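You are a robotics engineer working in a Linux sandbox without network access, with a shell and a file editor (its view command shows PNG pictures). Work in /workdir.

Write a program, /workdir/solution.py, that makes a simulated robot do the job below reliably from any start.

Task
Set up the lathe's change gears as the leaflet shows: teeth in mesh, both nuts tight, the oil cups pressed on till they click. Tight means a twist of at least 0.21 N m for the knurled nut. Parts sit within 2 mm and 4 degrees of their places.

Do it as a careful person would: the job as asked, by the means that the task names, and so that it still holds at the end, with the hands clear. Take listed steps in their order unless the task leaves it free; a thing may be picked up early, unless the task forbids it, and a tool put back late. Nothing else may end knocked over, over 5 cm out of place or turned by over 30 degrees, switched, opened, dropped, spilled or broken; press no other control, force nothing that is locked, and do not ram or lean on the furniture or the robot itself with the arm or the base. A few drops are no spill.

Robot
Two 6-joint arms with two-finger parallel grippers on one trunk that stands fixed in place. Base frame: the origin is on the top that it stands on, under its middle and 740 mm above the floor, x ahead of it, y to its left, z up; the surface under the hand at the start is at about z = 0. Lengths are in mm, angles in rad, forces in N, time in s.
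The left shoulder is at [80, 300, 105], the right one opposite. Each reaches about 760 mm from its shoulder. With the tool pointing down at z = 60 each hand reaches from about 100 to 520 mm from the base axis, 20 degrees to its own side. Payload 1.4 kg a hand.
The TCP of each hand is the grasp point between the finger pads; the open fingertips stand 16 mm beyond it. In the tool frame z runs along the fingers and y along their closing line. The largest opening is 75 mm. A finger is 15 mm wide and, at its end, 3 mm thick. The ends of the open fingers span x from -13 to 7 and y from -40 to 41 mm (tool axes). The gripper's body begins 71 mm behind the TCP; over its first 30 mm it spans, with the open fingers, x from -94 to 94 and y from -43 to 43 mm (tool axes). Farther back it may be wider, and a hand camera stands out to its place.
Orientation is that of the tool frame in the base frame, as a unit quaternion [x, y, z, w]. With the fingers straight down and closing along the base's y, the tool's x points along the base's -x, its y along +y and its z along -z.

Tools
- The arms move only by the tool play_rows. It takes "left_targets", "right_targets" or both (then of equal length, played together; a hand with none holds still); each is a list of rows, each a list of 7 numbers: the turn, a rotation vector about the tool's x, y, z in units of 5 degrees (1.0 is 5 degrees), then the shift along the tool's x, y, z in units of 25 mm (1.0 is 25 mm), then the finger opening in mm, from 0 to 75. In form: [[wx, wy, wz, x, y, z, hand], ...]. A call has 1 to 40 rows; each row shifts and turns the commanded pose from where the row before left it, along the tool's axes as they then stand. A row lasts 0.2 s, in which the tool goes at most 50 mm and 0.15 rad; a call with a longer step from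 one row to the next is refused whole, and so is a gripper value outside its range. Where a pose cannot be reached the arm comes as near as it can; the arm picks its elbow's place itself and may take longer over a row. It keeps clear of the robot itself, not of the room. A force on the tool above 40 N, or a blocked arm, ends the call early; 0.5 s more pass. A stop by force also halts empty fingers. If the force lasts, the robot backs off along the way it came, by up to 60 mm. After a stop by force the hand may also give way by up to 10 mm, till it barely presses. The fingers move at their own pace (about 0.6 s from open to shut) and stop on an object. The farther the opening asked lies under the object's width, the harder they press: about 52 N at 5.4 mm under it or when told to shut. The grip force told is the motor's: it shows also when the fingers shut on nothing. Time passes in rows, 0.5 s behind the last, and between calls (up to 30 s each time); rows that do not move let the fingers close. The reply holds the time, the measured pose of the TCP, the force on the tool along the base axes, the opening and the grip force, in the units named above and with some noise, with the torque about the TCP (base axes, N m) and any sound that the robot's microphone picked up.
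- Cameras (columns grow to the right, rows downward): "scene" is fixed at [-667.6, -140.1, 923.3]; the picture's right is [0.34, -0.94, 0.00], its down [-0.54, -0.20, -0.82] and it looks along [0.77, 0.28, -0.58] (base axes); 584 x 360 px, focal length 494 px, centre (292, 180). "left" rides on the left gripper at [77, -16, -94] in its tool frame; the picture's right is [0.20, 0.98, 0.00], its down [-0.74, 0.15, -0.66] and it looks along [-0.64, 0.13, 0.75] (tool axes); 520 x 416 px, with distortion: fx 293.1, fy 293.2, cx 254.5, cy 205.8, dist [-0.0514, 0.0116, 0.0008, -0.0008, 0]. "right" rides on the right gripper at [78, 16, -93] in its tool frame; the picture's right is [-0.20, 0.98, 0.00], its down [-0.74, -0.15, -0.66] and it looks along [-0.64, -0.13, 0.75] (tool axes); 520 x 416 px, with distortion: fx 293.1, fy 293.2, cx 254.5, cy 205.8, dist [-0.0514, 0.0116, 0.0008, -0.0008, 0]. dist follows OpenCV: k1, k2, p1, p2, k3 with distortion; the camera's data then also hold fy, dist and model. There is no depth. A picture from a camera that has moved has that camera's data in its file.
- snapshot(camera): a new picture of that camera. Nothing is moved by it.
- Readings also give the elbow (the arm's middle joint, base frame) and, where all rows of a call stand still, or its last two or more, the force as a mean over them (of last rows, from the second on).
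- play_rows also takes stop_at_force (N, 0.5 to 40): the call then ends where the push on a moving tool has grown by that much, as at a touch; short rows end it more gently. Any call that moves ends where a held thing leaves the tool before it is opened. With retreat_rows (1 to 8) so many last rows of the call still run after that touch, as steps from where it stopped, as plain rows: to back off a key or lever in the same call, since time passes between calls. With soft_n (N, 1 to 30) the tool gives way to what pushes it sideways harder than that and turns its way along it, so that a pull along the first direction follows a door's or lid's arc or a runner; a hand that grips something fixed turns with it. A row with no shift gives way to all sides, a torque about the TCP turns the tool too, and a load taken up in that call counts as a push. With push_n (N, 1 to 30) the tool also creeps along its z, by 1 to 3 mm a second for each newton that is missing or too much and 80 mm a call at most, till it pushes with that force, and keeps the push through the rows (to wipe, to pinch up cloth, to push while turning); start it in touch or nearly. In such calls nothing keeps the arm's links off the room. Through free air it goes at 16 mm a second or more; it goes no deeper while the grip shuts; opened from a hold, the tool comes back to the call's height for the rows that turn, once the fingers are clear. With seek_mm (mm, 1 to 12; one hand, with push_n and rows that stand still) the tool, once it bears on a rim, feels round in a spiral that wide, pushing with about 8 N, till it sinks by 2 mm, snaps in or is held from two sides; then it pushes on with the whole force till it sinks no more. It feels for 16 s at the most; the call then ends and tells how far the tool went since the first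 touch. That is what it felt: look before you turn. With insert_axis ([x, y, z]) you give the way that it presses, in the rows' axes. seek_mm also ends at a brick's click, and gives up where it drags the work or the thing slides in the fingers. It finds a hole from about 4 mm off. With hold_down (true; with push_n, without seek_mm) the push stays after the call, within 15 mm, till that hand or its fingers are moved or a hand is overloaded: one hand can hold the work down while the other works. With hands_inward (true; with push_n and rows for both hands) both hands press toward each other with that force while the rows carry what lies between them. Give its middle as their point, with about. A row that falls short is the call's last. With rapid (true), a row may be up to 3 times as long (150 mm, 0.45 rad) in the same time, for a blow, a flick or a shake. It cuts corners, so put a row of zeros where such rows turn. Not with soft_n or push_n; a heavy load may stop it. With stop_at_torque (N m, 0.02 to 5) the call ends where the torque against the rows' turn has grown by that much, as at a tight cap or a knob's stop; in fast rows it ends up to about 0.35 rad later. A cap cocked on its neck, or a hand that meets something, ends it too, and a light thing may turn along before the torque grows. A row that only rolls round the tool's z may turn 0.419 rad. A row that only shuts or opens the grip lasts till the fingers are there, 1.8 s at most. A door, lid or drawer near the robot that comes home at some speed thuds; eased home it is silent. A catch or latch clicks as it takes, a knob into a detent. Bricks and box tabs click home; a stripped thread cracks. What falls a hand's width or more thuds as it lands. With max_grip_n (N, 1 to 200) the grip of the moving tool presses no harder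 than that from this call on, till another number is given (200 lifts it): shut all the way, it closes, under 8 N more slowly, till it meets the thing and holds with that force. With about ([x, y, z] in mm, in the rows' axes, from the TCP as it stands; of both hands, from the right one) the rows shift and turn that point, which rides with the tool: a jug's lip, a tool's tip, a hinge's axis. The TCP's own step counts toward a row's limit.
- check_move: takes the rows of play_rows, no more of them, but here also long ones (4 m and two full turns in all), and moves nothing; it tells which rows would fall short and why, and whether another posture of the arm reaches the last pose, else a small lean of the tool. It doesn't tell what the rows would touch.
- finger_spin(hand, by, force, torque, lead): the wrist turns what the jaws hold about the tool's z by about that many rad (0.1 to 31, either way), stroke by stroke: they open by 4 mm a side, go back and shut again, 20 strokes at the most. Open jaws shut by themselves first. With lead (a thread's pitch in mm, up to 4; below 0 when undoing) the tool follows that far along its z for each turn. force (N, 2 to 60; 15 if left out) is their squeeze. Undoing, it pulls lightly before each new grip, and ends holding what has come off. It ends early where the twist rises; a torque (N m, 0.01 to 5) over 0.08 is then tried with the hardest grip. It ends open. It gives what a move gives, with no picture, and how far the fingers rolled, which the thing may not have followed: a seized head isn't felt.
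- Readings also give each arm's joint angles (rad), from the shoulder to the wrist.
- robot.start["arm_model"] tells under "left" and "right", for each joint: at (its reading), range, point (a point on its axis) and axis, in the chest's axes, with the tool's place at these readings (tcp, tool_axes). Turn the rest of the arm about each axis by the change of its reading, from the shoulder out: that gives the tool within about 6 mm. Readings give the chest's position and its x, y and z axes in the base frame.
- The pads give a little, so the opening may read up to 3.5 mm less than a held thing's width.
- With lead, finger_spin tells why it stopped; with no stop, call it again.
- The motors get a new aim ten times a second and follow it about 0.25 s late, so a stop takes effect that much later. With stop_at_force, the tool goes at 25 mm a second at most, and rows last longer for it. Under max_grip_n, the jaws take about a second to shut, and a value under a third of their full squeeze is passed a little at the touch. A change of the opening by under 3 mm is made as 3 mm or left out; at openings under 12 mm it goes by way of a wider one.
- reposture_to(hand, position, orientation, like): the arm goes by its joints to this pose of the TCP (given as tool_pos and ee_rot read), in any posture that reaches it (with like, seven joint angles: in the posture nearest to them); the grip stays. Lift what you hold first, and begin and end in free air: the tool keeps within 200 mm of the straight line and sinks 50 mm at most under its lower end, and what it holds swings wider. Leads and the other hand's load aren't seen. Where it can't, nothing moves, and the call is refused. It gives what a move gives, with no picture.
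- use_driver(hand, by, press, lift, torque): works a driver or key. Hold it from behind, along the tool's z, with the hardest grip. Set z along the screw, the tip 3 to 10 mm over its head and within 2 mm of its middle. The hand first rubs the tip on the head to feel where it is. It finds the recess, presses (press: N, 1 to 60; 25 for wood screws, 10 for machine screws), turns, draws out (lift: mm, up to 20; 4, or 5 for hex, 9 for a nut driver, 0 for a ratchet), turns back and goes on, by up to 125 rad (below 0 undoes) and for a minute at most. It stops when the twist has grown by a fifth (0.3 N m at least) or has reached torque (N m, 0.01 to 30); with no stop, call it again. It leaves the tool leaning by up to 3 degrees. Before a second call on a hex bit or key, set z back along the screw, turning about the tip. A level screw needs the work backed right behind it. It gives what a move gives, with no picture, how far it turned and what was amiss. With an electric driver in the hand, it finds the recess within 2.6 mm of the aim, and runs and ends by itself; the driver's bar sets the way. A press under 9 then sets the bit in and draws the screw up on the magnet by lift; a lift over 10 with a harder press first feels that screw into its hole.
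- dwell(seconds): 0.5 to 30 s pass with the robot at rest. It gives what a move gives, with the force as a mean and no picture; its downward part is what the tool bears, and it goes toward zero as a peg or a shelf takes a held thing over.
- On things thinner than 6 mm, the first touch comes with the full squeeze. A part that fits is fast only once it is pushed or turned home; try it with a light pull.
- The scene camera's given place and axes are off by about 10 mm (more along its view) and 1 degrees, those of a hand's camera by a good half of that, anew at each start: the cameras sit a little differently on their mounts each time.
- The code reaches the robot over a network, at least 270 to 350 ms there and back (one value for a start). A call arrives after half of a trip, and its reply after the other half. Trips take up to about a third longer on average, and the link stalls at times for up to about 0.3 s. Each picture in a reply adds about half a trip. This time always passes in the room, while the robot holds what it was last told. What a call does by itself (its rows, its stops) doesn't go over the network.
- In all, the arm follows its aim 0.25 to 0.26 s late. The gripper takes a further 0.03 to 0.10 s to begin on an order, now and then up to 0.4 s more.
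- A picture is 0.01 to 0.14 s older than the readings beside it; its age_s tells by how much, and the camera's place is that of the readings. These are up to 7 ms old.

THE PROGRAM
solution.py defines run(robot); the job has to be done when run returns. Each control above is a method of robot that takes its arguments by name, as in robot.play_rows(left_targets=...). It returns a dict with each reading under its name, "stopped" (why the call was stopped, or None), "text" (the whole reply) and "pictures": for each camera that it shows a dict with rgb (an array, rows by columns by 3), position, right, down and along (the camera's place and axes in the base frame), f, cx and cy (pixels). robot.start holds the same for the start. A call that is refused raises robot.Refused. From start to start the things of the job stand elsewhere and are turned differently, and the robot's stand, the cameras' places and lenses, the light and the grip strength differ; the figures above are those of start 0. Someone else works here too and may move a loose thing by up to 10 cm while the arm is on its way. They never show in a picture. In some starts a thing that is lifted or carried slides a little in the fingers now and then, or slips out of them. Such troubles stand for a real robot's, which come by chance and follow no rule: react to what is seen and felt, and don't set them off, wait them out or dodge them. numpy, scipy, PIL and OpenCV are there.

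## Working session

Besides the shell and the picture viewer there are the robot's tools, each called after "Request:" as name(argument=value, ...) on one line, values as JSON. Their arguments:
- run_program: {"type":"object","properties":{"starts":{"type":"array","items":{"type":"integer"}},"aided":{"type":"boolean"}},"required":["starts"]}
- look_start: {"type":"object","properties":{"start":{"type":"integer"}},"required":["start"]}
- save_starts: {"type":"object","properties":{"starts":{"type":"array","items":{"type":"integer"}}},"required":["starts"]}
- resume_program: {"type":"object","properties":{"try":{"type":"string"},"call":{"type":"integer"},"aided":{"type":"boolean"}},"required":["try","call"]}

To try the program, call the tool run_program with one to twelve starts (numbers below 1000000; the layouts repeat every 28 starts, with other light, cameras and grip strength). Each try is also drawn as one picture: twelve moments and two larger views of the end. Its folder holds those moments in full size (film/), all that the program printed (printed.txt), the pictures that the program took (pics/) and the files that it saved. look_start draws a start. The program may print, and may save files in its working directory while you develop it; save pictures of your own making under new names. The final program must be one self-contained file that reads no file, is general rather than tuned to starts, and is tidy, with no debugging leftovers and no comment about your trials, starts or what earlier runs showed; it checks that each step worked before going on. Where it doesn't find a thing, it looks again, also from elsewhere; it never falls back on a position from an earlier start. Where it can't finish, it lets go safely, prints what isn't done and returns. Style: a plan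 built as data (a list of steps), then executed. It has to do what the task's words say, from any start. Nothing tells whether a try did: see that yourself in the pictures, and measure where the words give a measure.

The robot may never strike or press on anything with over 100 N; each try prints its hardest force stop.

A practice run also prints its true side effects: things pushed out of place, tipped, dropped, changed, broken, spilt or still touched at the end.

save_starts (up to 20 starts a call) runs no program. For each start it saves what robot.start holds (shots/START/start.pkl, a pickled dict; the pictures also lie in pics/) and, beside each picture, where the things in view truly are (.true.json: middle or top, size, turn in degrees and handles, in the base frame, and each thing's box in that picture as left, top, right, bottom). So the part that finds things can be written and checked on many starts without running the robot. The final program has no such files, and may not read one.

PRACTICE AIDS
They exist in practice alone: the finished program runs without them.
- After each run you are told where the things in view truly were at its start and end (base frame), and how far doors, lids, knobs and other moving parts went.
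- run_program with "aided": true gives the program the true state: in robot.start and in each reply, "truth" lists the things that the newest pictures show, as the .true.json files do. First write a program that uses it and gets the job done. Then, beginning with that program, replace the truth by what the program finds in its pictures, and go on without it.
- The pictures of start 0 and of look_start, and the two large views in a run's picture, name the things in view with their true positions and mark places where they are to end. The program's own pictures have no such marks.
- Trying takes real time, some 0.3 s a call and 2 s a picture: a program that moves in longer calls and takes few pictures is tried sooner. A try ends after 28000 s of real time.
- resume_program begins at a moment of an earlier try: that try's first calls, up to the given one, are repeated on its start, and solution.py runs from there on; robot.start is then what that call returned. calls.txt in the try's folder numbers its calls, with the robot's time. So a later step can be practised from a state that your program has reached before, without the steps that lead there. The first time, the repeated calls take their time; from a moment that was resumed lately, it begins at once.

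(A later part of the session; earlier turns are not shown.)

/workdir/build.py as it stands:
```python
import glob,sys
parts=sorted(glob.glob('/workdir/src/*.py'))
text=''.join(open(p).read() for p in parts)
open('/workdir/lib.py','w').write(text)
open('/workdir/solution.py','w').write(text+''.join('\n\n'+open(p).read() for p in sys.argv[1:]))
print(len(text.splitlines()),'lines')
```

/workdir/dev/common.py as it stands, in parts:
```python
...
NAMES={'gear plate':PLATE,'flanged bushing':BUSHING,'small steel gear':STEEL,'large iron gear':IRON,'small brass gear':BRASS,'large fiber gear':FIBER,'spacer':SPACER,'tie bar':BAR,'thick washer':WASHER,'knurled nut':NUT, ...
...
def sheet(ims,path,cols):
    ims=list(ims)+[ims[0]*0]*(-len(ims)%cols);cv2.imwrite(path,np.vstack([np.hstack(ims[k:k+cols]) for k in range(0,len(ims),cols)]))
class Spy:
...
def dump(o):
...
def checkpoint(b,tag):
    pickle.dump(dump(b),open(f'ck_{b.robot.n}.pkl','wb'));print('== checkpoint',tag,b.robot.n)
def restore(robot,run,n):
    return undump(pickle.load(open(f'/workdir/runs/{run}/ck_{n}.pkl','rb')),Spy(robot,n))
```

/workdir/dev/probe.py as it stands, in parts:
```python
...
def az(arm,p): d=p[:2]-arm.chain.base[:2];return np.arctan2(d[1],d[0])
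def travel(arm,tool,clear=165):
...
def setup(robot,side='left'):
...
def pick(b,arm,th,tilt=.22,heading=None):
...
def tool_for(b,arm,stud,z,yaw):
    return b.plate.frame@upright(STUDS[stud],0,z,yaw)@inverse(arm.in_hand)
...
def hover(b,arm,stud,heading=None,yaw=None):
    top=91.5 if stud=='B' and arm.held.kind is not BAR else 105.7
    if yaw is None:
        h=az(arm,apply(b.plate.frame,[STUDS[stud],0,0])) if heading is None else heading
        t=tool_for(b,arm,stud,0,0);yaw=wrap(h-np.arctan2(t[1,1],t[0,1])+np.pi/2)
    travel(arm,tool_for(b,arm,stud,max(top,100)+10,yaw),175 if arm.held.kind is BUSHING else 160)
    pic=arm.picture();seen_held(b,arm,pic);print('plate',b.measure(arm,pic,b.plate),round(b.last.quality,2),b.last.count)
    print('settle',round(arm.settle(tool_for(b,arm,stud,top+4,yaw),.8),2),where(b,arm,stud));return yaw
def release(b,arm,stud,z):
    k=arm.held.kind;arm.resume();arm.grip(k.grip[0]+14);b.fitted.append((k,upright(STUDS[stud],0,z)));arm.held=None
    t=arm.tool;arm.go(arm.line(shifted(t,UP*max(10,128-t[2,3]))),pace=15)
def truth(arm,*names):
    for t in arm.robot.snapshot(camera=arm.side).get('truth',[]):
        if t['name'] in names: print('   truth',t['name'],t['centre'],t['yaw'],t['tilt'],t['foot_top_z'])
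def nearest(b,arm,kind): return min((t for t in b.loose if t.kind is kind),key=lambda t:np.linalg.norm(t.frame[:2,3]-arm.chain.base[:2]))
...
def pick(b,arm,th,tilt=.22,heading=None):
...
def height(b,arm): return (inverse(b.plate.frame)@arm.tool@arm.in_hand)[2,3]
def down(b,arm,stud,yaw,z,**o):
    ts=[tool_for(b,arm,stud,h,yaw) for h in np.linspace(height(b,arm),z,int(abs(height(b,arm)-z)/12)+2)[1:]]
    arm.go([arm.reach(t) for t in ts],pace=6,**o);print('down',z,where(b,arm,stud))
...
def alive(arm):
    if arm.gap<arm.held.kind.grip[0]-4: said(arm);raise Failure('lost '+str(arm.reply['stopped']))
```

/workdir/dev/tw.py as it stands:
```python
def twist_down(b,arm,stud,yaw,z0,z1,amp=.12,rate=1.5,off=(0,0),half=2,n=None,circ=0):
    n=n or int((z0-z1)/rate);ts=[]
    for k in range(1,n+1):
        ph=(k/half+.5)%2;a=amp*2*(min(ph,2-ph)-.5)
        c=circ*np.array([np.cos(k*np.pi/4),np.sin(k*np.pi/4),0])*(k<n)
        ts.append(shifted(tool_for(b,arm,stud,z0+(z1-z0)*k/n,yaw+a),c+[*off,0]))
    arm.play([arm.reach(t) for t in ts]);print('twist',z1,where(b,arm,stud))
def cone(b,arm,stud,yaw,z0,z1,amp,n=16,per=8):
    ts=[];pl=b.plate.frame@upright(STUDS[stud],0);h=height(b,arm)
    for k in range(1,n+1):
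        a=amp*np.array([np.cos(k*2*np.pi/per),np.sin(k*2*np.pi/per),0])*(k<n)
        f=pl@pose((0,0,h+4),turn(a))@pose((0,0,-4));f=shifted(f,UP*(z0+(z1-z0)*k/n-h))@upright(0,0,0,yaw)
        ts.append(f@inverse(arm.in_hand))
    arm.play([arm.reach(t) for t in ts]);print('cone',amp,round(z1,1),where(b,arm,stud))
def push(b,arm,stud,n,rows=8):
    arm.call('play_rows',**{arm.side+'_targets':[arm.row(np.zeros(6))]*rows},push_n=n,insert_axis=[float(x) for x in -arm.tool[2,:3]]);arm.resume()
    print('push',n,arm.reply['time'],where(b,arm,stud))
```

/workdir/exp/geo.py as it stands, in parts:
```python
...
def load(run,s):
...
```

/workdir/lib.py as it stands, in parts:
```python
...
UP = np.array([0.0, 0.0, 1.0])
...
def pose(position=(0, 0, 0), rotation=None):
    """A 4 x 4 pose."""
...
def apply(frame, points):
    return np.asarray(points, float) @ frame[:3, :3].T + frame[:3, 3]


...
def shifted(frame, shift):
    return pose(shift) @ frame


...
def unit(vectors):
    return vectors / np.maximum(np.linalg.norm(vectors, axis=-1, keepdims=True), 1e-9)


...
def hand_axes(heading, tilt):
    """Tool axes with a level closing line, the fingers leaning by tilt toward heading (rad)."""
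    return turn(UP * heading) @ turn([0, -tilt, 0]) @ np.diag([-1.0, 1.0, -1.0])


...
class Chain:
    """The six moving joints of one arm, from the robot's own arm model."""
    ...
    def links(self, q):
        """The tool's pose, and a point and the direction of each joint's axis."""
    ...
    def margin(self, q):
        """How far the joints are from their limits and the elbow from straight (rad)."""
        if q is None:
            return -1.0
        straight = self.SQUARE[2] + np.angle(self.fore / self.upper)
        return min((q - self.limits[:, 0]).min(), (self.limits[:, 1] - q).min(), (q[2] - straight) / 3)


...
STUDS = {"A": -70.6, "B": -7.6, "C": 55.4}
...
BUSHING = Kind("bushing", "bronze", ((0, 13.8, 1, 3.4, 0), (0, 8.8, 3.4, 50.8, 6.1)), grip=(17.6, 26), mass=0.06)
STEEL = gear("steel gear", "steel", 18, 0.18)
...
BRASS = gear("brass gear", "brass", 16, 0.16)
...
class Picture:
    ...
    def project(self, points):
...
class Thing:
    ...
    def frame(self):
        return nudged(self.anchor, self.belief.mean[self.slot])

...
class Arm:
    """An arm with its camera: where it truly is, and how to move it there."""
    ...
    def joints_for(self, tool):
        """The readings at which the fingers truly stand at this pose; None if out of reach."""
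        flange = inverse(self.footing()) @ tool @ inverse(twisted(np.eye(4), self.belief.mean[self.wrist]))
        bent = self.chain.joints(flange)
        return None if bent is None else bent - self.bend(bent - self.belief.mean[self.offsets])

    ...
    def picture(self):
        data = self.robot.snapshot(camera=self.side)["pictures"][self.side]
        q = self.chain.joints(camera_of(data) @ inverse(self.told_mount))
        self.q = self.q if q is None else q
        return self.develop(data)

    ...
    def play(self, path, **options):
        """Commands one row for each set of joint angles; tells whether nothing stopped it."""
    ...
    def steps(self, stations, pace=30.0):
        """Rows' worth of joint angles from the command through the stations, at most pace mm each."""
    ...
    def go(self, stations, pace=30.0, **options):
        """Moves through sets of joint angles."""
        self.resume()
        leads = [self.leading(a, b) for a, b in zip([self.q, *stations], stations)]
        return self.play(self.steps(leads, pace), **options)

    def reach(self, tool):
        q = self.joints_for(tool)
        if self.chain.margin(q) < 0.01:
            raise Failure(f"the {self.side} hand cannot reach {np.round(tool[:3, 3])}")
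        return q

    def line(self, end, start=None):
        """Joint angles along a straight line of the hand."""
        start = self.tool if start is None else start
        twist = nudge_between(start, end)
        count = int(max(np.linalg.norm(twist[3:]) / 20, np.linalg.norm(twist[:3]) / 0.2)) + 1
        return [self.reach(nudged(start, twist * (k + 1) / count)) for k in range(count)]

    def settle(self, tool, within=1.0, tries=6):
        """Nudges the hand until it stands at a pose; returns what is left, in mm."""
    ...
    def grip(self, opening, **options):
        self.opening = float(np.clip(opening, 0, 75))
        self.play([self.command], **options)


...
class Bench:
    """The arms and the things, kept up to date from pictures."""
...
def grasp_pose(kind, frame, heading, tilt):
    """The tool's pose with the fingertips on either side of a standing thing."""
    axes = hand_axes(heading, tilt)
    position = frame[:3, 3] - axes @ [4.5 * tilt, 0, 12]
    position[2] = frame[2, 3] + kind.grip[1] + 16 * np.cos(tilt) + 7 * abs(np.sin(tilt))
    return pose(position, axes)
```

Request:
resume_program(try="runs/019_start1", call=141, aided=true)

```text
start 1: the program ran to its end; ended at 273 s after 15 calls; force stops 0; side effects: none; picture: runs/022_start1/film.png
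truly, at the start (base frame, mm): gear plate middle [373.0, 145.0, 53.0], turned -136.0 degrees; flanged bushing middle [698.0, 240.0, 26.0], turned 18.0 degrees; flanged bushing middle [488.0, 394.0, 26.0], turned 90.0 degrees; flanged bushing middle [332.0, 235.0, 26.0], turned -139.0 degrees; small steel gear middle [380.0, 431.0, 12.0], turned -176.0 degrees; large iron gear middle [218.0, 14.0, 14.0], turned -133.0 degrees; small brass gear middle [524.0, 455.0, 12.0], turned -97.0 degrees; large fiber gear middle [576.0, 257.0, 12.0], turned 66.0 degrees; spacer middle [160.0, -152.0, 12.0], turned -51.0 degrees; spacer middle [268.0, -72.0, 12.0], turned 105.0 degrees; tie bar middle [479.0, 115.0, 19.0], turned -135.0 degrees; knurled nut middle [268.0, 287.0, 7.0], turned -116.0 degrees; knurled nut middle [116.0, 201.0, 7.0], turned 177.0 degrees; oil cup middle [433.0, 311.0, 9.0], turned 85.0 degrees; oil cup middle [280.0, 176.0, 9.0], turned -20.0 degrees; oil cup middle [185.0, 191.0, 9.0], turned -174.0 degrees
truly, at the end (base frame, mm): gear plate middle [373.0, 145.0, 53.0], turned -136.0 degrees; flanged bushing middle [333.0, 106.0, 44.0], turned -9.0 degrees; flanged bushing middle [378.0, 150.0, 44.0], turned 52.0 degrees; flanged bushing middle [424.0, 194.0, 44.0], turned -150.0 degrees; small steel gear middle [424.0, 194.0, 59.0], turned 135.0 degrees; large iron gear middle [218.0, 14.0, 14.0], turned -133.0 degrees; small brass gear middle [524.0, 455.0, 12.0], turned -97.0 degrees; large fiber gear middle [584.0, 256.0, 12.0], turned 66.0 degrees; spacer middle [160.0, -152.0, 12.0], turned -51.0 degrees; spacer middle [268.0, -72.0, 12.0], turned 105.0 degrees; tie bar middle [479.0, 115.0, 19.0], turned -135.0 degrees; thick washer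 middle [391.0, 26.0, 17.0], turned -135.0 degrees; knurled nut middle [268.0, 287.0, 7.0], turned -116.0 degrees; knurled nut middle [116.0, 201.0, 7.0], turned 177.0 degrees; oil cup middle [433.0, 311.0, 9.0], turned 85.0 degrees; oil cup middle [280.0, 176.0, 9.0], turned -20.0 degrees
push 25 256.6 at [ 0.3  1.7 52.5] lean 2.4 yaw -78.6 F [ 1.6  0.1 12.7] lag [ 0.6  0.5 -3.4] None
   truth small steel gear [423.0, 194.0, 64.0] 135.0 2 [52.0, 77.0]
push 25 258.6 at [ 0.5  2.3 51.7] lean 3.2 yaw -78.6 F [-1.   0.8 17.8] lag [ 0.3  1.1 -2.7] None
   truth small steel gear [423.0, 194.0, 64.0] 135.0 2 [52.0, 77.0]
push 25 260.7 at [ 0.3  2.3 51. ] lean 3.8 yaw -78.6 F [-1.1  0.7 20.2] lag [ 0.3  0.9 -2.7] None
   truth small steel gear [423.0, 194.0, 64.0] 134.0 2 [51.0, 76.0]
push 25 262.7 at [-0.3  2.2 47.4] lean 4.0 yaw -78.7 F [-2.8 -0.1 20.5] lag [ 0.1  0.5 -2.8] None
   truth small steel gear [424.0, 194.0, 60.0] 134.0 1 [48.0, 73.0]
push 1 264.7 at [-0.1  2.5 48. ] lean 3.6 yaw -78.6 F [-6.9  1.8  8.7] lag [-0.2  0.9 -3.5] None
   truth small steel gear [424.0, 194.0, 59.0] 134.0 1 [47.0, 72.0]
   truth small steel gear [424.0, 194.0, 59.0] 134.0 1 [47.0, 72.0]
```

```bash
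cd /workdir && cat > dev/t2.py <<'EOF'
def tr(arm):
    o={}
    for t in arm.robot.snapshot(camera=arm.side).get('truth',[]):
        if t['name']=='flanged bushing' and t['centre'][0]>400: o['b']=(t['centre'][2],t['yaw'])
        if t['name']=='small steel gear': o['g']=(t['centre'][2],t['yaw'],t['tilt'])
    return o
def run(robot):
    b=restore(robot,'011_start1',98);arm=b.arms[0];yaw0=np.radians(-78.5)
    for d in (18,9,14,23,27,45,90):
        yaw=yaw0+np.radians(d)
        arm.go([arm.reach(tool_for(b,arm,'A',80,yaw))],pace=10);arm.settle(tool_for(b,arm,'A',73,yaw),.8)
        arm.go([arm.reach(tool_for(b,arm,'A',z,yaw)) for z in (66,61)],pace=4);a=tr(arm);F=arm.force
        arm.go([arm.reach(tool_for(b,arm,'A',z,yaw)) for z in (75,90)],pace=8);c=tr(arm)
        print(d,a,F,c)
        if c['b'][0]>46: break
EOF
python build.py dev/common.py dev/probe.py dev/tw.py dev/t2.py
```

```text
823 lines
```

Request:
resume_program(try="runs/011_start1", call=98, aided=true)

```text
start 1: the program ran to its end; ended at 166 s after 7 calls; force stops 0; side effects: cg pinion is still touched; picture: runs/023_start1/film.png
truly, at the start (base frame, mm): gear plate middle [373.0, 145.0, 53.0], turned -136.0 degrees; flanged bushing middle [698.0, 240.0, 26.0], turned 18.0 degrees; flanged bushing middle [488.0, 394.0, 26.0], turned 90.0 degrees; flanged bushing middle [332.0, 235.0, 26.0], turned -139.0 degrees; small steel gear middle [380.0, 431.0, 12.0], turned -176.0 degrees; large iron gear middle [218.0, 14.0, 14.0], turned -133.0 degrees; small brass gear middle [524.0, 455.0, 12.0], turned -97.0 degrees; large fiber gear middle [576.0, 257.0, 12.0], turned 66.0 degrees; spacer middle [160.0, -152.0, 12.0], turned -51.0 degrees; spacer middle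 [268.0, -72.0, 12.0], turned 105.0 degrees; tie bar middle [479.0, 115.0, 19.0], turned -135.0 degrees; knurled nut middle [268.0, 287.0, 7.0], turned -116.0 degrees; knurled nut middle [116.0, 201.0, 7.0], turned 177.0 degrees; oil cup middle [433.0, 311.0, 9.0], turned 85.0 degrees; oil cup middle [280.0, 176.0, 9.0], turned -20.0 degrees; oil cup middle [185.0, 191.0, 9.0], turned -174.0 degrees
truly, at the end (base frame, mm): gear plate middle [373.0, 145.0, 53.0], turned -136.0 degrees; flanged bushing middle [333.0, 106.0, 44.0], turned -9.0 degrees; flanged bushing middle [378.0, 150.0, 44.0], turned 52.0 degrees; flanged bushing middle [423.0, 194.0, 62.0], turned -140.0 degrees; small steel gear middle [423.0, 194.0, 96.0], turned 163.0 degrees; large iron gear middle [218.0, 14.0, 14.0], turned -133.0 degrees; small brass gear middle [524.0, 455.0, 12.0], turned -97.0 degrees; large fiber gear middle [584.0, 256.0, 12.0], turned 66.0 degrees; spacer middle [160.0, -152.0, 12.0], turned -51.0 degrees; spacer middle [268.0, -72.0, 12.0], turned 105.0 degrees; tie bar middle [479.0, 115.0, 19.0], turned -135.0 degrees; thick washer middle [391.0, 26.0, 17.0], turned -135.0 degrees; thick washer middle [350.0, -11.0, 17.0], turned -127.0 degrees; knurled nut middle [268.0, 287.0, 7.0], turned -116.0 degrees; knurled nut middle [116.0, 201.0, 7.0], turned 177.0 degrees; oil cup middle [433.0, 311.0, 9.0], turned 85.0 degrees
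18 {'b': (44.0, -140.0), 'g': (77.0, 164.0, 1)} [ 5.  -2.5  4.5] {'b': (61.0, -140.0), 'g': (95.0, 163.0, 1)}
```

```bash
cd /workdir && cat >> dev/tw.py <<'EOF'
def shot(arm,name,sc=2):
    pic=arm.picture();cv2.imwrite(name,cv2.resize(pic.rgb[::-1,::-1,::-1],None,fx=sc,fy=sc,interpolation=cv2.INTER_CUBIC));return pic
def aim(arm,p,h,tilt,dist):
    R=hand_axes(h,tilt);cam=arm.mount;t=pose((0,0,0),R);c=t@cam
    way=c[:3,:3]@unit(np.array([0,-.25,1]));return pose(p-way*dist-c[:3,3],R)
def zoom(pic,p,half=60,sc=4):
    u=np.clip(np.round(pic.project(p)[0]).astype(int),half,np.array(pic.rgb.shape[1::-1])-half)
    return cv2.resize(pic.rgb[u[1]-half:u[1]+half,u[0]-half:u[0]+half][::-1,::-1,::-1],None,fx=sc,fy=sc,interpolation=cv2.INTER_CUBIC)
EOF
cat > dev/t2.py <<'EOF'
def run(robot):
    b=restore(robot,'021_start1',219);arm=b.arms[0];Z=[]
    arm.opening=75
    p=apply(b.plate.frame,[STUDS['B'],0,45]);h=az(arm,p)
    for dh in (0,1.2,-1.2):
        travel(arm,pose(p+UP*65,hand_axes(h+dh,.2)),150);Z.append(zoom(arm.picture(),p,80,3))
    th=nearest(b,arm,BRASS);p=th.frame[:3,3];h=az(arm,p)
    for dh,t in ((0,.3),(.7,.7),(-.7,.7)):
        travel(arm,grasp_pose(BRASS,th.frame,h+dh,t),130);Z.append(zoom(arm.picture(),p+UP*10,80,3))
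    sheet(Z,'a.png',3)
    arm.go(arm.line(shifted(arm.tool,UP*40)));checkpoint(b,'x')
EOF
python build.py dev/common.py dev/probe.py dev/tw.py dev/t2.py
```

```text
823 lines
```

Request:
resume_program(try="runs/021_start1", call=219, aided=true)

```text
start 1: the program ran to its end; ended at 406 s after 13 calls; force stops 0; side effects: none; picture: runs/024_start1/film.png
truly, at the start (base frame, mm): gear plate middle [373.0, 145.0, 53.0], turned -136.0 degrees; flanged bushing middle [698.0, 240.0, 26.0], turned 18.0 degrees; flanged bushing middle [488.0, 394.0, 26.0], turned 90.0 degrees; flanged bushing middle [332.0, 235.0, 26.0], turned -139.0 degrees; small steel gear middle [380.0, 431.0, 12.0], turned -176.0 degrees; large iron gear middle [218.0, 14.0, 14.0], turned -133.0 degrees; small brass gear middle [524.0, 455.0, 12.0], turned -97.0 degrees; large fiber gear middle [576.0, 257.0, 12.0], turned 66.0 degrees; spacer middle [160.0, -152.0, 12.0], turned -51.0 degrees; spacer middle [268.0, -72.0, 12.0], turned 105.0 degrees; tie bar middle [479.0, 115.0, 19.0], turned -135.0 degrees; knurled nut middle [268.0, 287.0, 7.0], turned -116.0 degrees; knurled nut middle [116.0, 201.0, 7.0], turned 177.0 degrees; oil cup middle [433.0, 311.0, 9.0], turned 85.0 degrees; oil cup middle [280.0, 176.0, 9.0], turned -20.0 degrees; oil cup middle [185.0, 191.0, 9.0], turned -174.0 degrees
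truly, at the end (base frame, mm): gear plate middle [373.0, 145.0, 53.0], turned -136.0 degrees; small brass gear middle [524.0, 455.0, 12.0], turned -97.0 degrees; large fiber gear middle [584.0, 256.0, 12.0], turned 66.0 degrees; tie bar middle [479.0, 115.0, 19.0], turned -135.0 degrees; knurled nut middle [268.0, 287.0, 7.0], turned -116.0 degrees; knurled nut middle [116.0, 201.0, 7.0], turned 177.0 degrees; oil cup middle [433.0, 311.0, 9.0], turned 85.0 degrees; oil cup middle [280.0, 176.0, 9.0], turned -20.0 degrees; oil cup middle [185.0, 191.0, 9.0], turned -174.0 degrees; gear grease tin middle [269.0, -410.0, 43.0], turned -135.0 degrees; leaflet middle [573.0, -63.0, 133.0], turned -142.0 degrees
== checkpoint x 232
```

View /workdir/runs/024_start1/a.png

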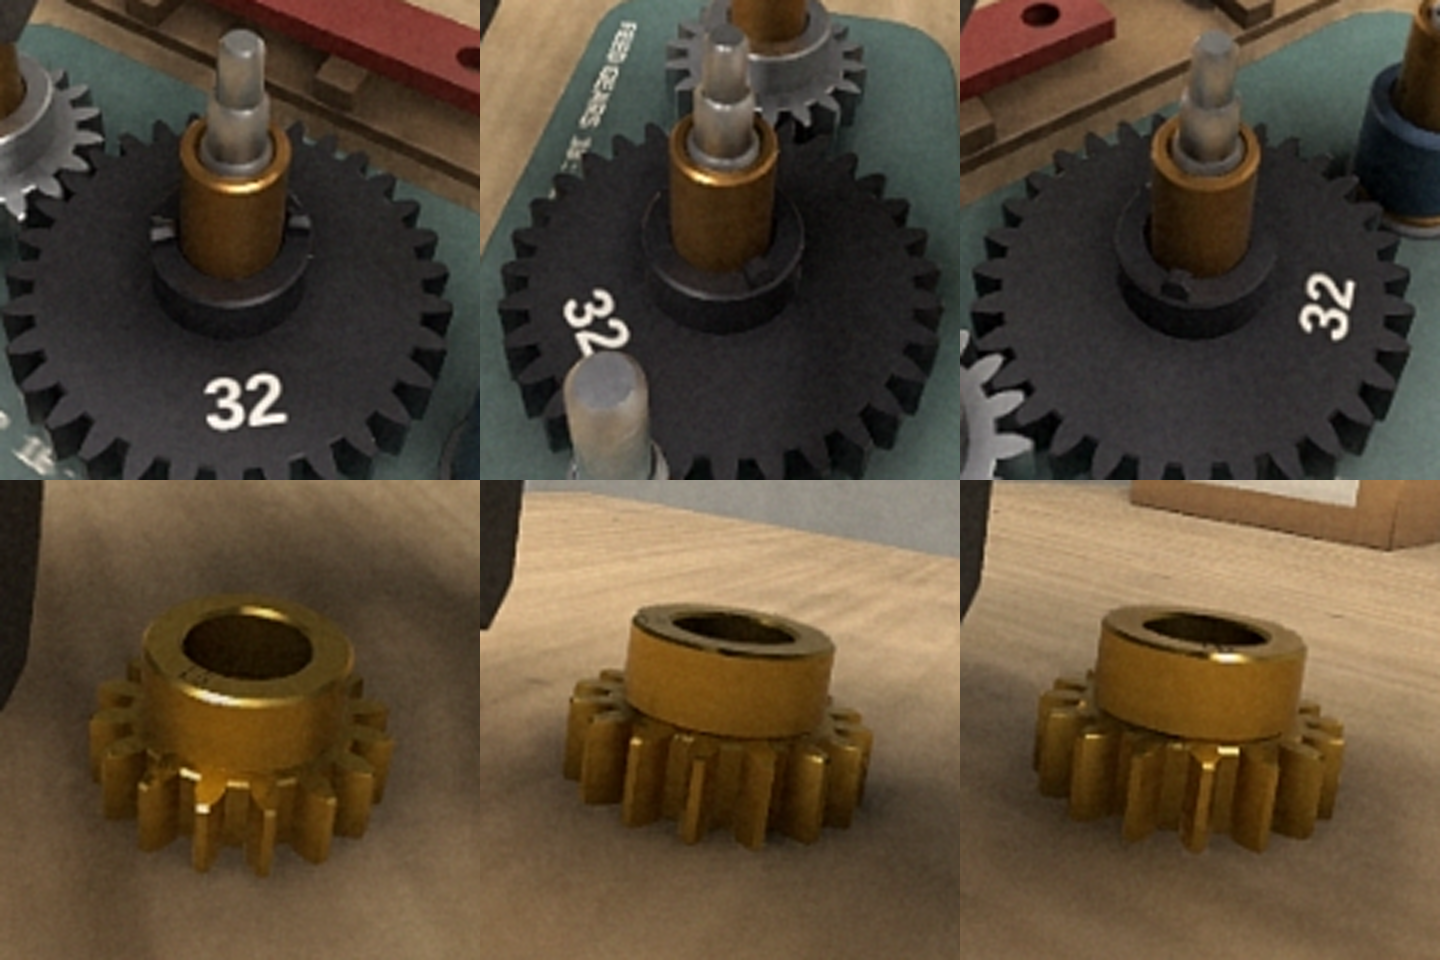

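```bash
cd /workdir && cat > dev/t2.py <<'EOF'
def run(robot):
    b=restore(robot,'024_start1',232);arm=b.arms[0];r=b.arms[1];Z=[]
    th=nearest(b,arm,BRASS);pick(b,arm,th,.22);checkpoint(b,'held')
    travel(arm,pose((290,70,230),hand_axes(np.radians(-60),1.6)),170)
    f=arm.tool@arm.in_hand;p=f[:3,3];print(p,f[:3,2]);
    for d,dz,t in ((175,0,.87),(165,-40,1.05)):
        R=hand_axes(np.radians(120),t);c=pose((0,0,0),R)@r.mount
        tool=pose(p+d*np.array([.5,-.866,0])+UP*dz-c[:3,3],R);print(tool[:3,3],r.chain.margin(r.joints_for(tool)))
        if not Z: r.grip(75);r.go([r.reach(shifted(tool,[20,-80,20]))])
        r.go([r.reach(tool)]);Z.append(zoom(r.picture(),p,70,5))
    truth(arm,'small brass gear')
    sheet(Z,'a.png',2)
EOF
python build.py dev/common.py dev/probe.py dev/tw.py dev/t2.py
```

```text
823 lines
```

Request:
resume_program(try="runs/024_start1", call=232, aided=true)

```text
start 1: the program crashed; ended at 423 s after 8 calls; force stops 0; side effects: cg brass is still touched; picture: runs/025_start1/film.png
truly, at the start (base frame, mm): gear plate middle [373.0, 145.0, 53.0], turned -136.0 degrees; flanged bushing middle [698.0, 240.0, 26.0], turned 18.0 degrees; flanged bushing middle [488.0, 394.0, 26.0], turned 90.0 degrees; flanged bushing middle [332.0, 235.0, 26.0], turned -139.0 degrees; small steel gear middle [380.0, 431.0, 12.0], turned -176.0 degrees; large iron gear middle [218.0, 14.0, 14.0], turned -133.0 degrees; small brass gear middle [524.0, 455.0, 12.0], turned -97.0 degrees; large fiber gear middle [576.0, 257.0, 12.0], turned 66.0 degrees; spacer middle [160.0, -152.0, 12.0], turned -51.0 degrees; spacer middle [268.0, -72.0, 12.0], turned 105.0 degrees; tie bar middle [479.0, 115.0, 19.0], turned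 -135.0 degrees; knurled nut middle [268.0, 287.0, 7.0], turned -116.0 degrees; knurled nut middle [116.0, 201.0, 7.0], turned 177.0 degrees; oil cup middle [433.0, 311.0, 9.0], turned 85.0 degrees; oil cup middle [280.0, 176.0, 9.0], turned -20.0 degrees; oil cup middle [185.0, 191.0, 9.0], turned -174.0 degrees
truly, at the end (base frame, mm): gear plate middle [373.0, 145.0, 53.0], turned -136.0 degrees; flanged bushing middle [333.0, 106.0, 44.0], turned -9.0 degrees; flanged bushing middle [379.0, 150.0, 44.0], turned 52.0 degrees; flanged bushing middle [424.0, 194.0, 44.0], turned -149.0 degrees; small steel gear middle [424.0, 194.0, 33.0], turned 134.0 degrees; large iron gear middle [379.0, 150.0, 35.0], turned -97.0 degrees; small brass gear middle [298.0, 56.0, 215.0], turned -156.0 degrees; large fiber gear middle [584.0, 256.0, 12.0], turned 66.0 degrees; spacer middle [334.0, 106.0, 33.0], turned 134.0 degrees; tie bar middle [479.0, 115.0, 19.0], turned -135.0 degrees; thick washer middle [391.0, 26.0, 17.0], turned -135.0 degrees; thick washer middle [350.0, -11.0, 17.0], turned -127.0 degrees; knurled nut middle [268.0, 287.0, 7.0], turned -116.0 degrees; knurled nut middle [116.0, 201.0, 7.0], turned 177.0 degrees; oil cup middle [433.0, 311.0, 9.0], turned 85.0 degrees; oil cup middle [280.0, 176.0, 9.0], turned -20.0 degrees
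see brass gear True 0.86 [-1.3 -0.5  0. ] tilt 0.22
settle 0.55
gripped    n=237 t=414.6 gap 28.8 F [0.3 0.3 0. ] lag [-1.5  2.8  3.3] None
lifted     n=238 t=415.9 gap 28.8 F [-6.4 -2.3 -3. ] lag [-2.9  1.8 -2.2] None
== checkpoint held 238
[304.4  45.3 212.8] [-0.5  0.8  0.3]
[345.    6.9 211.8] -0.12999540244389451
Traceback (most recent call last):
  File "solution.py", line 1018, in run
    if not Z: r.grip(75);r.go([r.reach(shifted(tool,[20,-80,20]))])
                               ~~~~~~~^^^^^^^^^^^^^^^^^^^^^^^^^^^
  File "solution.py", line 727, in reach
    raise Failure(f"the {self.side} hand cannot reach {np.round(tool[:3, 3])}")
<run_path>.Failure: the right hand cannot reach [365. -73. 232.]
```

```bash
cd /workdir && cat > dev/t2.py <<'EOF'
def run(robot):
    b=restore(robot,'025_start1',238);arm=b.arms[0];r=b.arms[1];Z=[]
    travel(arm,pose((270,70,230),hand_axes(np.radians(-65),1.6)),170)
    f=arm.tool@arm.in_hand;p=f[:3,3];print(p,f[:3,2]);C=[]
    for h in np.radians(np.arange(50,140,10)):
      for t in np.arange(.6,1.5,.1):
        for way in np.radians(np.arange(80,130,10)):
            R=hand_axes(h,t);c=pose((0,0,0),R)@r.mount;w=np.array([np.cos(way),np.sin(way),0])
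            tool=pose(p-170*w-c[:3,3],R);loc=c[:3,:3].T@w
            if r.chain.margin(r.joints_for(tool))>.08 and abs(loc[0]/loc[2])<.6 and -.55<loc[1]/loc[2]<-.1 and np.linalg.norm(tool[:3,3]-p)>70: C.append((w@f[:3,2],h,t,tool))
    C.sort(key=lambda c:-c[0]);print(len(C),C[0][:3],C[0][3][:3,3]);tool=C[0][3]
    r.grip(75);r.go([r.reach(shifted(tool,[0,-60,0]))]);r.go([r.reach(tool)]);Z.append(zoom(r.picture(),p,70,5))
    truth(arm,'small brass gear')
    sheet(Z,'a.png',1)
EOF
python build.py dev/common.py dev/probe.py dev/tw.py dev/t2.py
```

```text
823 lines
```

Request:
resume_program(try="runs/025_start1", call=238, aided=true)

```text
start 1: the program ran to its end; ended at 430 s after 6 calls; force stops 0; side effects: cg brass is still touched; gears leaflet is still touched; picture: runs/026_start1/film.png
truly, at the start (base frame, mm): gear plate middle [373.0, 145.0, 53.0], turned -136.0 degrees; flanged bushing middle [698.0, 240.0, 26.0], turned 18.0 degrees; flanged bushing middle [488.0, 394.0, 26.0], turned 90.0 degrees; flanged bushing middle [332.0, 235.0, 26.0], turned -139.0 degrees; small steel gear middle [380.0, 431.0, 12.0], turned -176.0 degrees; large iron gear middle [218.0, 14.0, 14.0], turned -133.0 degrees; small brass gear middle [524.0, 455.0, 12.0], turned -97.0 degrees; large fiber gear middle [576.0, 257.0, 12.0], turned 66.0 degrees; spacer middle [160.0, -152.0, 12.0], turned -51.0 degrees; spacer middle [268.0, -72.0, 12.0], turned 105.0 degrees; tie bar middle [479.0, 115.0, 19.0], turned -135.0 degrees; knurled nut middle [268.0, 287.0, 7.0], turned -116.0 degrees; knurled nut middle [116.0, 201.0, 7.0], turned 177.0 degrees; oil cup middle [433.0, 311.0, 9.0], turned 85.0 degrees; oil cup middle [280.0, 176.0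, 9.0], turned -20.0 degrees; oil cup middle [185.0, 191.0, 9.0], turned -174.0 degrees
truly, at the end (base frame, mm): gear plate middle [373.0, 145.0, 53.0], turned -136.0 degrees; flanged bushing middle [333.0, 106.0, 44.0], turned -9.0 degrees; flanged bushing middle [378.0, 150.0, 44.0], turned 52.0 degrees; flanged bushing middle [423.0, 194.0, 44.0], turned -146.0 degrees; small steel gear middle [423.0, 194.0, 33.0], turned 138.0 degrees; large iron gear middle [379.0, 150.0, 35.0], turned -97.0 degrees; small brass gear middle [277.0, 55.0, 217.0], turned -161.0 degrees; large fiber gear middle [533.0, 304.0, 12.0], turned 60.0 degrees; spacer middle [160.0, -152.0, 12.0], turned -51.0 degrees; spacer middle [333.0, 106.0, 33.0], turned 134.0 degrees; tie bar middle [453.0, 132.0, 11.0], turned -135.0 degrees; thick washer middle [391.0, 26.0, 17.0], turned -135.0 degrees; thick washer middle [350.0, -11.0, 17.0], turned -127.0 degrees; knurled nut middle [268.0, 287.0, 7.0], turned -116.0 degrees; knurled nut middle [116.0, 201.0, 7.0], turned 177.0 degrees; oil cup middle [433.0, 311.0, 9.0], turned 85.0 degrees
[282.6  44.  215. ] [-0.4  0.9  0.2]
54 (np.float64(0.9678939969572049), np.float64(1.7453292519943295), np.float64(0.8999999999999999)) [362.1  19.1 217.6]
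   truth small brass gear [277.0, 55.0, 217.0] -161.0 76 [185.0, 249.0]
```

View /workdir/runs/026_start1/a.png

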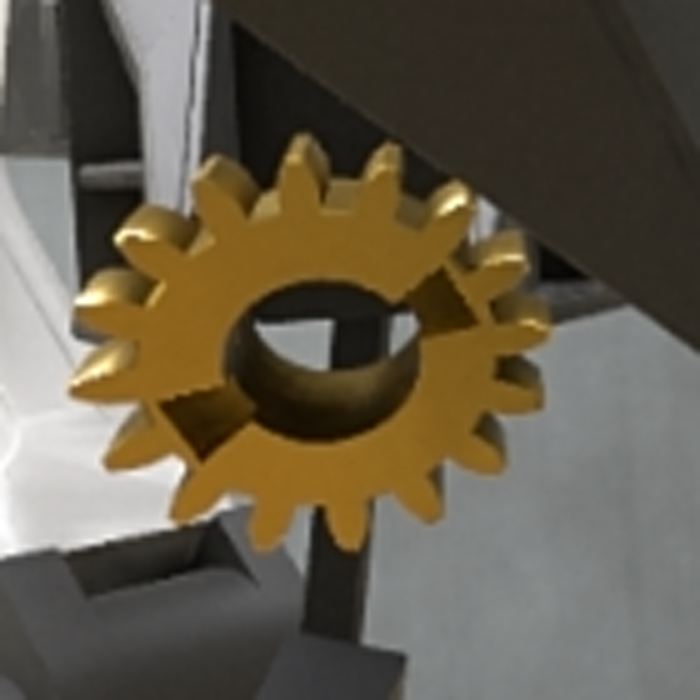

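```bash
cd /workdir
cat > dev/t3.py <<'EOF'
LAYOUT=3;LOG=[]
_call=Arm.call
def _logged(s,c,**k):
    r=_call(s,c,**k);LOG.append(dict(c=c,k={a:v for a,v in k.items() if 'targets' not in a},cmd=s.command.copy(),q=s.q.copy(),F=s.force,T=np.array(r[s.side+'_torque']),m=s.held.kind.mass if s.held else 0,side=s.side));return r
Arm.call=_logged
def run(robot):
  b,arm=setup(robot)
  try:
    for kind,stud,z in ((BUSHING,'A',18.7),(STEEL,'A',21.7)):
        checkpoint(b,'before '+kind.name+stud)
        pick(b,arm,nearest(b,arm,kind));yaw=hover(b,arm,stud);checkpoint(b,'over '+stud);alive(arm)
        nm=[n for n in NAMES if NAMES[n] is kind]
        down(b,arm,stud,yaw,78);arm.settle(tool_for(b,arm,stud,74,yaw),.8)
        for zz in (60,45,30,z-6):
            down(b,arm,stud,yaw,zz)
            if height(b,arm)>zz+20: break
        for n in (10,15,20,25,30,30):
            if height(b,arm)<z+2: break
            push(b,arm,stud,n);truth(arm,*nm)
        if height(b,arm)>z+2: checkpoint(b,'stuck');return
        release(b,arm,stud,z)
    checkpoint(b,'end')
  finally: pickle.dump(LOG,open('log.pkl','wb'))
EOF
python build.py dev/common.py dev/probe.py dev/tw.py dev/t3.py; python - <<'EOF'
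import pickle
A=pickle.load(open('/workdir/allt.pkl','rb'))
for t in A[3].values(): print(t['name'],t['centre'],t['yaw'],end='; ')
EOF
```

```text
823 lines
gear plate [380.0, 175.0, 53.0] -135.0; flanged bushing [378.0, 408.0, 26.0] 42.0; flanged bushing [526.0, 417.0, 26.0] -130.0; flanged bushing [298.0, 230.0, 26.0] 29.0; small steel gear [624.0, 449.0, 12.0] -45.0; large iron gear [182.0, 25.0, 14.0] -112.0; small brass gear [517.0, 257.0, 12.0] -55.0; large fiber gear [665.0, 320.0, 12.0] 64.0; spacer [262.0, -33.0, 12.0] 14.0; spacer [226.0, -189.0, 12.0] 4.0; tie bar [475.0, 115.0, 19.0] -137.0; thick washer [391.0, 26.0, 17.0] -135.0; thick washer [351.0, -14.0, 17.0] -135.0; knurled nut [222.0, 281.0, 7.0] 67.0; knurled nut [231.0, -83.0, 7.0] 156.0; oil cup [490.0, 538.0, 9.0] 161.0; 
```

Request:
run_program(starts=[3], aided=true)

```text
start 3: the program ran to its end; ended at 107 s after 68 calls; force stops 0; side effects: cg pinion is still touched; picture: runs/027_start3/film.png
truly, at the start (base frame, mm): gear plate middle [380.0, 175.0, 53.0], turned -135.0 degrees; flanged bushing middle [378.0, 408.0, 26.0], turned 42.0 degrees; flanged bushing middle [526.0, 417.0, 26.0], turned -130.0 degrees; flanged bushing middle [298.0, 230.0, 26.0], turned 29.0 degrees; small steel gear middle [624.0, 449.0, 12.0], turned -45.0 degrees; large iron gear middle [182.0, 25.0, 14.0], turned -112.0 degrees; small brass gear middle [517.0, 257.0, 12.0], turned -55.0 degrees; large fiber gear middle [665.0, 320.0, 12.0], turned 64.0 degrees; spacer middle [262.0, -33.0, 12.0], turned 14.0 degrees; spacer middle [226.0, -189.0, 12.0], turned 4.0 degrees; tie bar middle [475.0, 115.0, 19.0], turned -137.0 degrees; thick washer middle [391.0, 26.0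, 17.0], turned -135.0 degrees; thick washer middle [351.0, -14.0, 17.0], turned -135.0 degrees; knurled nut middle [222.0, 281.0, 7.0], turned 67.0 degrees; knurled nut middle [231.0, -83.0, 7.0], turned 156.0 degrees; oil cup middle [490.0, 538.0, 9.0], turned 161.0 degrees
truly, at the end (base frame, mm): gear plate middle [380.0, 175.0, 53.0], turned -135.0 degrees; flanged bushing middle [378.0, 408.0, 26.0], turned 42.0 degrees; flanged bushing middle [526.0, 417.0, 26.0], turned -130.0 degrees; flanged bushing middle [431.0, 225.0, 44.0], turned 34.0 degrees; small steel gear middle [431.0, 225.0, 72.0], turned -71.0 degrees; large iron gear middle [182.0, 25.0, 14.0], turned -112.0 degrees; small brass gear middle [517.0, 257.0, 12.0], turned -55.0 degrees; large fiber gear middle [665.0, 320.0, 12.0], turned 64.0 degrees; spacer middle [262.0, -33.0, 12.0], turned 14.0 degrees; spacer middle [226.0, -189.0, 12.0], turned 4.0 degrees; tie bar middle [475.0, 115.0, 19.0], turned -137.0 degrees; thick washer middle [391.0, 26.0, 17.0], turned -135.0 degrees; thick washer middle [351.0, -14.0, 17.0], turned -135.0 degrees; knurled nut middle [222.0, 281.0, 7.0], turned 67.0 degrees; knurled nut middle [231.0, -83.0, 7.0], turned 156.0 degrees; oil cup middle [200.0, 224.0, 9.0], turned 12.0 degrees
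an 0.2 yaw 169.1 F [-0.9  0.  -2.6] lag [5.6 0.4 6.2] None
== checkpoint over A 21
down 78 at [ 1.4 -2.5 73.6] lean 0.7 yaw 169.2 F [ 6.5 -1.6  1.5] lag [2.6 0.8 6. ] None
down 60 at [ 0.2 -1.5 58.1] lean 0.3 yaw 169.2 F [ 6.3 -1.2  0.9] lag [1.3 0.4 3.6] None
down 45 at [-0.1 -1.2 44.6] lean 0.1 yaw 169.2 F [ 4.2 -2.1  1.3] lag [ 0.9 -0.2  2.1] None
down 30 at [-0.1 -0.7 33.4] lean 0.1 yaw 169.1 F [ 0.5 -0.5  3.2] lag [ -0.4  -0.4 -10.6] None
down 12.7 at [ 0.2  0.3 18.9] lean 0.4 yaw 169.1 F [1.1 0.3 5.4] lag [ -1.3   0.1 -13.4] None
== checkpoint before steel gearA 29
see steel gear True 0.54 [ 9.5 -0.1  0. ] tilt 0.55
see steel gear False 0.41 [0. 0. 0.] tilt 0.58
relocated [624.0, 449.0, 12.0] 0
see steel gear True 0.56 [6. 0. 0.] tilt 0.58
settle 2.45
gripped    n=45 t=69.9 gap 48.2 F [ 6.1  1.1 -1. ] lag [ 1.   0.9 11.8] None
lifted     n=46 t=71.5 gap 48.2 F [-8.  -1.6 -4.7] lag [4.  2.7 6.4] None
held False 0.46 69 [0. 0. 0.] [0. 0. 0.]
plate False 0.46 69
settle 1.03 at [ -0.3   0.8 111.4] lean 0.6 yaw 64.2 F [-0.9 -0.7  0.5] lag [-0.3 -0.8 -3.3] None
== checkpoint over A 52
down 78 at [ 0.1 -0.4 75.1] lean 0.2 yaw 64.2 F [ 0.4 -1.   0.9] lag [-0.3 -1.  -4.3] None
down 60 at [-1.   0.8 64.1] lean 0.7 yaw 64.1 F [-0.8 -0.5  7.5] lag [ -2.2  -1.  -11.1] None
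down 45 at [-3.1  4.1 56.8] lean 2.1 yaw 64.1 F [-2.1 -0.2 12.2] lag [ -5.9  -0.6 -18.5] None
down 30 at [-3.4  4.7 54.7] lean 2.8 yaw 64.1 F [-7.3  2.  19.2] lag [ -6.9  -0.7 -31.2] None
push 10 91.5 at [-3.2  4.8 55.1] lean 2.7 yaw 63.9 F [-9.9  2.4 12. ] lag [ -2.1  -1.4 -11. ] None
   truth small steel gear [431.0, 225.0, 73.0] -71.0 4 [58.0, 87.0]
push 15 94.5 at [-3.4  4.7 54.9] lean 2.7 yaw 63.9 F [-8.4  0.5 16.7] lag [ -2.2  -1.6 -10.8] None
   truth small steel gear [431.0, 225.0, 73.0] -71.0 4 [58.0, 87.0]
push 20 97.5 at [-3.3  5.  54.5] lean 3.2 yaw 64.0 F [-9.5  1.6 21. ] lag [-1.9 -1.4 -8.4] None
   truth small steel gear [431.0, 225.0, 73.0] -71.0 4 [58.0, 87.0]
push 25 100.4 at [-3.3  4.8 50.6] lean 3.7 yaw 64.0 F [-11.7   1.9  25.2] lag [ 0.2 -2.  -2.9] None
   truth small steel gear [431.0, 225.0, 73.0] -71.0 4 [58.0, 87.0]
push 30 103.4 at [-3.7  5.5 49. ] lean 4.5 yaw 64.0 F [-15.4   3.   30.5] lag [ 0.3 -1.8 -2.9] None
   truth small steel gear [431.0, 225.0, 72.0] -71.0 4 [58.0, 87.0]
push 30 106.4 at [-4.8  7.  46.4] lean 5.2 yaw 63.8 F [-18.    3.9  30.6] lag [ 0.3 -1.9 -2.4] None
   truth small steel gear [431.0, 224.0, 72.0] -71.0 4 [57.0, 86.0]
== checkpoint stuck 68
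```

```bash
cd /workdir && cat > exp/t_stiff.py <<'EOF'
import sys;sys.path.insert(0,'/workdir')
from lib import *
import pickle
np.set_printoptions(suppress=True,precision=3,linewidth=200)
L=pickle.load(open('/workdir/runs/027_start3/log.pkl','rb'));S=pickle.load(open('/workdir/shots/3/start.pkl','rb'))
ch=Chain(S['arm_model']['left'],np.array(S['chest position']))
X=[];Y=[];M=[]
for e in L:
    if e['k']: continue
    t,P,A=ch.links(e['q']);tau=np.einsum('jk,jk->j',A,np.cross(t[:3,3]-P,e['F'])/1000+e['T'])
    g=np.einsum('jk,jk->j',A,np.cross(t[:3,3]-P,UP*9.8*e['m'])/1000)
    X.append(e['q']-e['cmd']);Y.append(tau);M.append(g)
X=np.array(X);Y=np.array(Y);M=np.array(M);print(len(X))
for j in range(6):
    A=np.c_[X[:,j],M[:,j],np.ones(len(X))];c=np.linalg.lstsq(A,Y[:,j],rcond=None)[0];print(j,c,'res',np.std(Y[:,j]-A@c).round(3),'std',np.std(Y[:,j]).round(3),'range',X[:,j].min().round(3),X[:,j].max().round(3))
for x,y in list(zip(X,Y))[-12:]: print(x,y)
EOF
python exp/t_stiff.py
```

```text
44
0 [20.798  0.     0.068] res 0.221 std 0.233 range -0.004 0.01
1 [23.417  0.03  -0.275] res 1.38 std 1.467 range -0.059 0.029
2 [42.971  1.168 -0.476] res 1.037 std 1.372 range -0.062 0.052
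3 [-8.693 -1.606 -0.317] res 0.863 std 0.888 range -0.032 0.054
4 [-0.299  2.792 -0.042] res 0.093 std 0.093 range -0.015 0.029
5 [3.989 6.095 0.016] res 0.044 std 0.052 range -0.015 0.013
[-0.001  0.02   0.014 -0.014 -0.008  0.011] [-0.047  0.055 -1.033 -1.331 -0.044  0.035]
[-0.002  0.011  0.021 -0.019 -0.009  0.006] [ 0.254 -0.02  -1.118 -1.394 -0.084  0.06 ]
[-0.001 -0.016  0.052 -0.021 -0.01   0.007] [-0.276  3.095  3.165  2.177  0.046  0.002]
[ 0.01  -0.007  0.011  0.021  0.011 -0.001] [ 0.048  0.07  -1.084 -0.954 -0.049 -0.017]
[ 0.01  -0.033  0.017  0.002  0.029 -0.005] [ 0.138 -0.24  -0.732 -0.449 -0.015 -0.027]
[ 0.007 -0.027  0.016 -0.022  0.026 -0.011] [ 0.315  0.036  0.072  0.021 -0.092  0.007]
[ 0.007 -0.02   0.015 -0.02   0.024 -0.008] [ 0.61  -0.094 -0.016  0.033 -0.198  0.047]
[ 0.003 -0.02   0.016 -0.019  0.01  -0.005] [ 0.312 -0.188  0.017  0.138 -0.089  0.017]
[ 0.002 -0.013  0.001 -0.001  0.009 -0.002] [ 0.326 -0.248 -0.386 -0.138 -0.142  0.046]
[ 0.    -0.022 -0.012  0.009  0.008 -0.002] [ 0.171 -2.6   -2.29  -0.478 -0.059  0.073]
[-0.002 -0.036 -0.018  0.004  0.006 -0.002] [ 0.127 -4.204 -3.465 -0.615 -0.029  0.087]
[-0.002 -0.059 -0.042  0.038  0.006 -0.002] [-0.246 -6.59  -4.309 -0.143  0.121 -0.011]
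```

```bash
cd /workdir && ls runs/007_start3 runs/008_start3 | head -30; cat > dev/t3.py <<'EOF'
LAYOUT=3;LOG=[]
def run(robot):
    b=Bench(Spy(robot));arm=b.arms[0];rng=np.random.default_rng(0)
    def log(): LOG.append(dict(cmd=arm.command.copy(),q=arm.q.copy(),F=arm.force,T=np.array(arm.reply['left_torque']),t=arm.reply['time'],text=arm.reply['text']))
    for p,h,t in (((400,330,140),0,.22),((300,420,140),.5,.1),((560,340,150),0,.7),((250,300,150),.8,.2)):
        q0=arm.reach(pose(p,hand_axes(h,t)));arm.play(arm.steps([q0]));log()
        for i in range(22):
            a=.03 if i<12 else .012
            arm.play(arm.steps([q0+rng.normal(0,a,6)*[.5,1,1,1,1,1]],10));log()
            if i%7==0: arm.play([arm.command]*3);log()
    pickle.dump(LOG,open('log.pkl','wb'));print(arm.reply['text'])
EOF
python build.py dev/common.py dev/probe.py dev/tw.py dev/t3.py
```

```text
runs/007_start3:
calls.txt
film
film.png
pics
printed.txt
solution.py

runs/008_start3:
calls.txt
film
film.png
log.pkl
pics
printed.txt
solution.py
823 lines
```

Request:
run_program(starts=[3], aided=true)

```text
start 3: the program ran to its end; ended at 143 s after 108 calls; force stops 0; side effects: none; picture: runs/028_start3/film.png
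truly, at the start (base frame, mm): gear plate middle [380.0, 175.0, 53.0], turned -135.0 degrees; flanged bushing middle [378.0, 408.0, 26.0], turned 42.0 degrees; flanged bushing middle [526.0, 417.0, 26.0], turned -130.0 degrees; flanged bushing middle [298.0, 230.0, 26.0], turned 29.0 degrees; small steel gear middle [624.0, 449.0, 12.0], turned -45.0 degrees; large iron gear middle [182.0, 25.0, 14.0], turned -112.0 degrees; small brass gear middle [517.0, 257.0, 12.0], turned -55.0 degrees; large fiber gear middle [665.0, 320.0, 12.0], turned 64.0 degrees; spacer middle [262.0, -33.0, 12.0], turned 14.0 degrees; spacer middle [226.0, -189.0, 12.0], turned 4.0 degrees; tie bar middle [475.0, 115.0, 19.0], turned -137.0 degrees; thick washer middle [391.0, 26.0, 17.0], turned -135.0 degrees; thick washer middle [351.0, -14.0, 17.0], turned -135.0 degrees; knurled nut middle [222.0, 281.0, 7.0], turned 67.0 degrees; knurled nut middle [231.0, -83.0, 7.0], turned 156.0 degrees; oil cup middle [490.0, 538.0, 9.0], turned 161.0 degrees
truly, at the end (base frame, mm): gear plate middle [380.0, 175.0, 53.0], turned -135.0 degrees; flanged bushing middle [378.0, 408.0, 26.0], turned 42.0 degrees; flanged bushing middle [526.0, 417.0, 26.0], turned -130.0 degrees; flanged bushing middle [298.0, 230.0, 26.0], turned 29.0 degrees; small steel gear middle [624.0, 449.0, 12.0], turned -45.0 degrees; large iron gear middle [182.0, 25.0, 14.0], turned -112.0 degrees; small brass gear middle [517.0, 257.0, 12.0], turned -55.0 degrees; large fiber gear middle [665.0, 320.0, 12.0], turned 64.0 degrees; spacer middle [262.0, -33.0, 12.0], turned 14.0 degrees; spacer middle [226.0, -189.0, 12.0], turned 4.0 degrees; tie bar middle [475.0, 115.0, 19.0], turned -137.0 degrees; thick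 washer middle [391.0, 26.0, 17.0], turned -135.0 degrees; thick washer middle [351.0, -14.0, 17.0], turned -135.0 degrees; knurled nut middle [222.0, 281.0, 7.0], turned 67.0 degrees; knurled nut middle [231.0, -83.0, 7.0], turned 156.0 degrees; oil cup middle [490.0, 538.0, 9.0], turned 161.0 degrees
time: 142.6
left_tool_pos: [252.9, 303.7, 149.8]
left_ee_rot: [-0.385, 0.917, 0.043, 0.096]
left_wrist_force: [2.9, -0.4, 2.2]
left_mean force: [2.79, -0.55, 2.39]
left_torque: [-0.07, -0.07, -0.04]
left_finger_gap: 75.0
left_grasp_force: 0.0
left_joint angles: [-0.045, -0.312, 0.0, 1.97, 1.332, 1.717, 0.738]
left_elbow: [-1.1, 296.9, 356.1]
right_tool_pos: [310.7, -295.4, 181.4]
right_ee_rot: [0.003, 0.967, 0.006, 0.253]
right_wrist_force: [0.0, 0.2, -0.4]
right_mean force: [0.0, 0.04, -0.04]
right_torque: [-0.01, -0.01, 0.03]
right_finger_gap: 75.0
right_grasp_force: 0.0
right_joint angles: [0.012, -0.361, 0.0, 1.93, 1.061, 1.566, 0.019]
right_elbow: [-13.0, -300.9, 352.0]
left joints allow a turn about the tool's z of: [3.142, -1.222]
chest position: [-0.0, -0.0, 105.0]
chest axes: [[1.0, 0.0, 0.0], [0.0, 1.0, 0.0], [0.0, 0.0, 1.0]]
```

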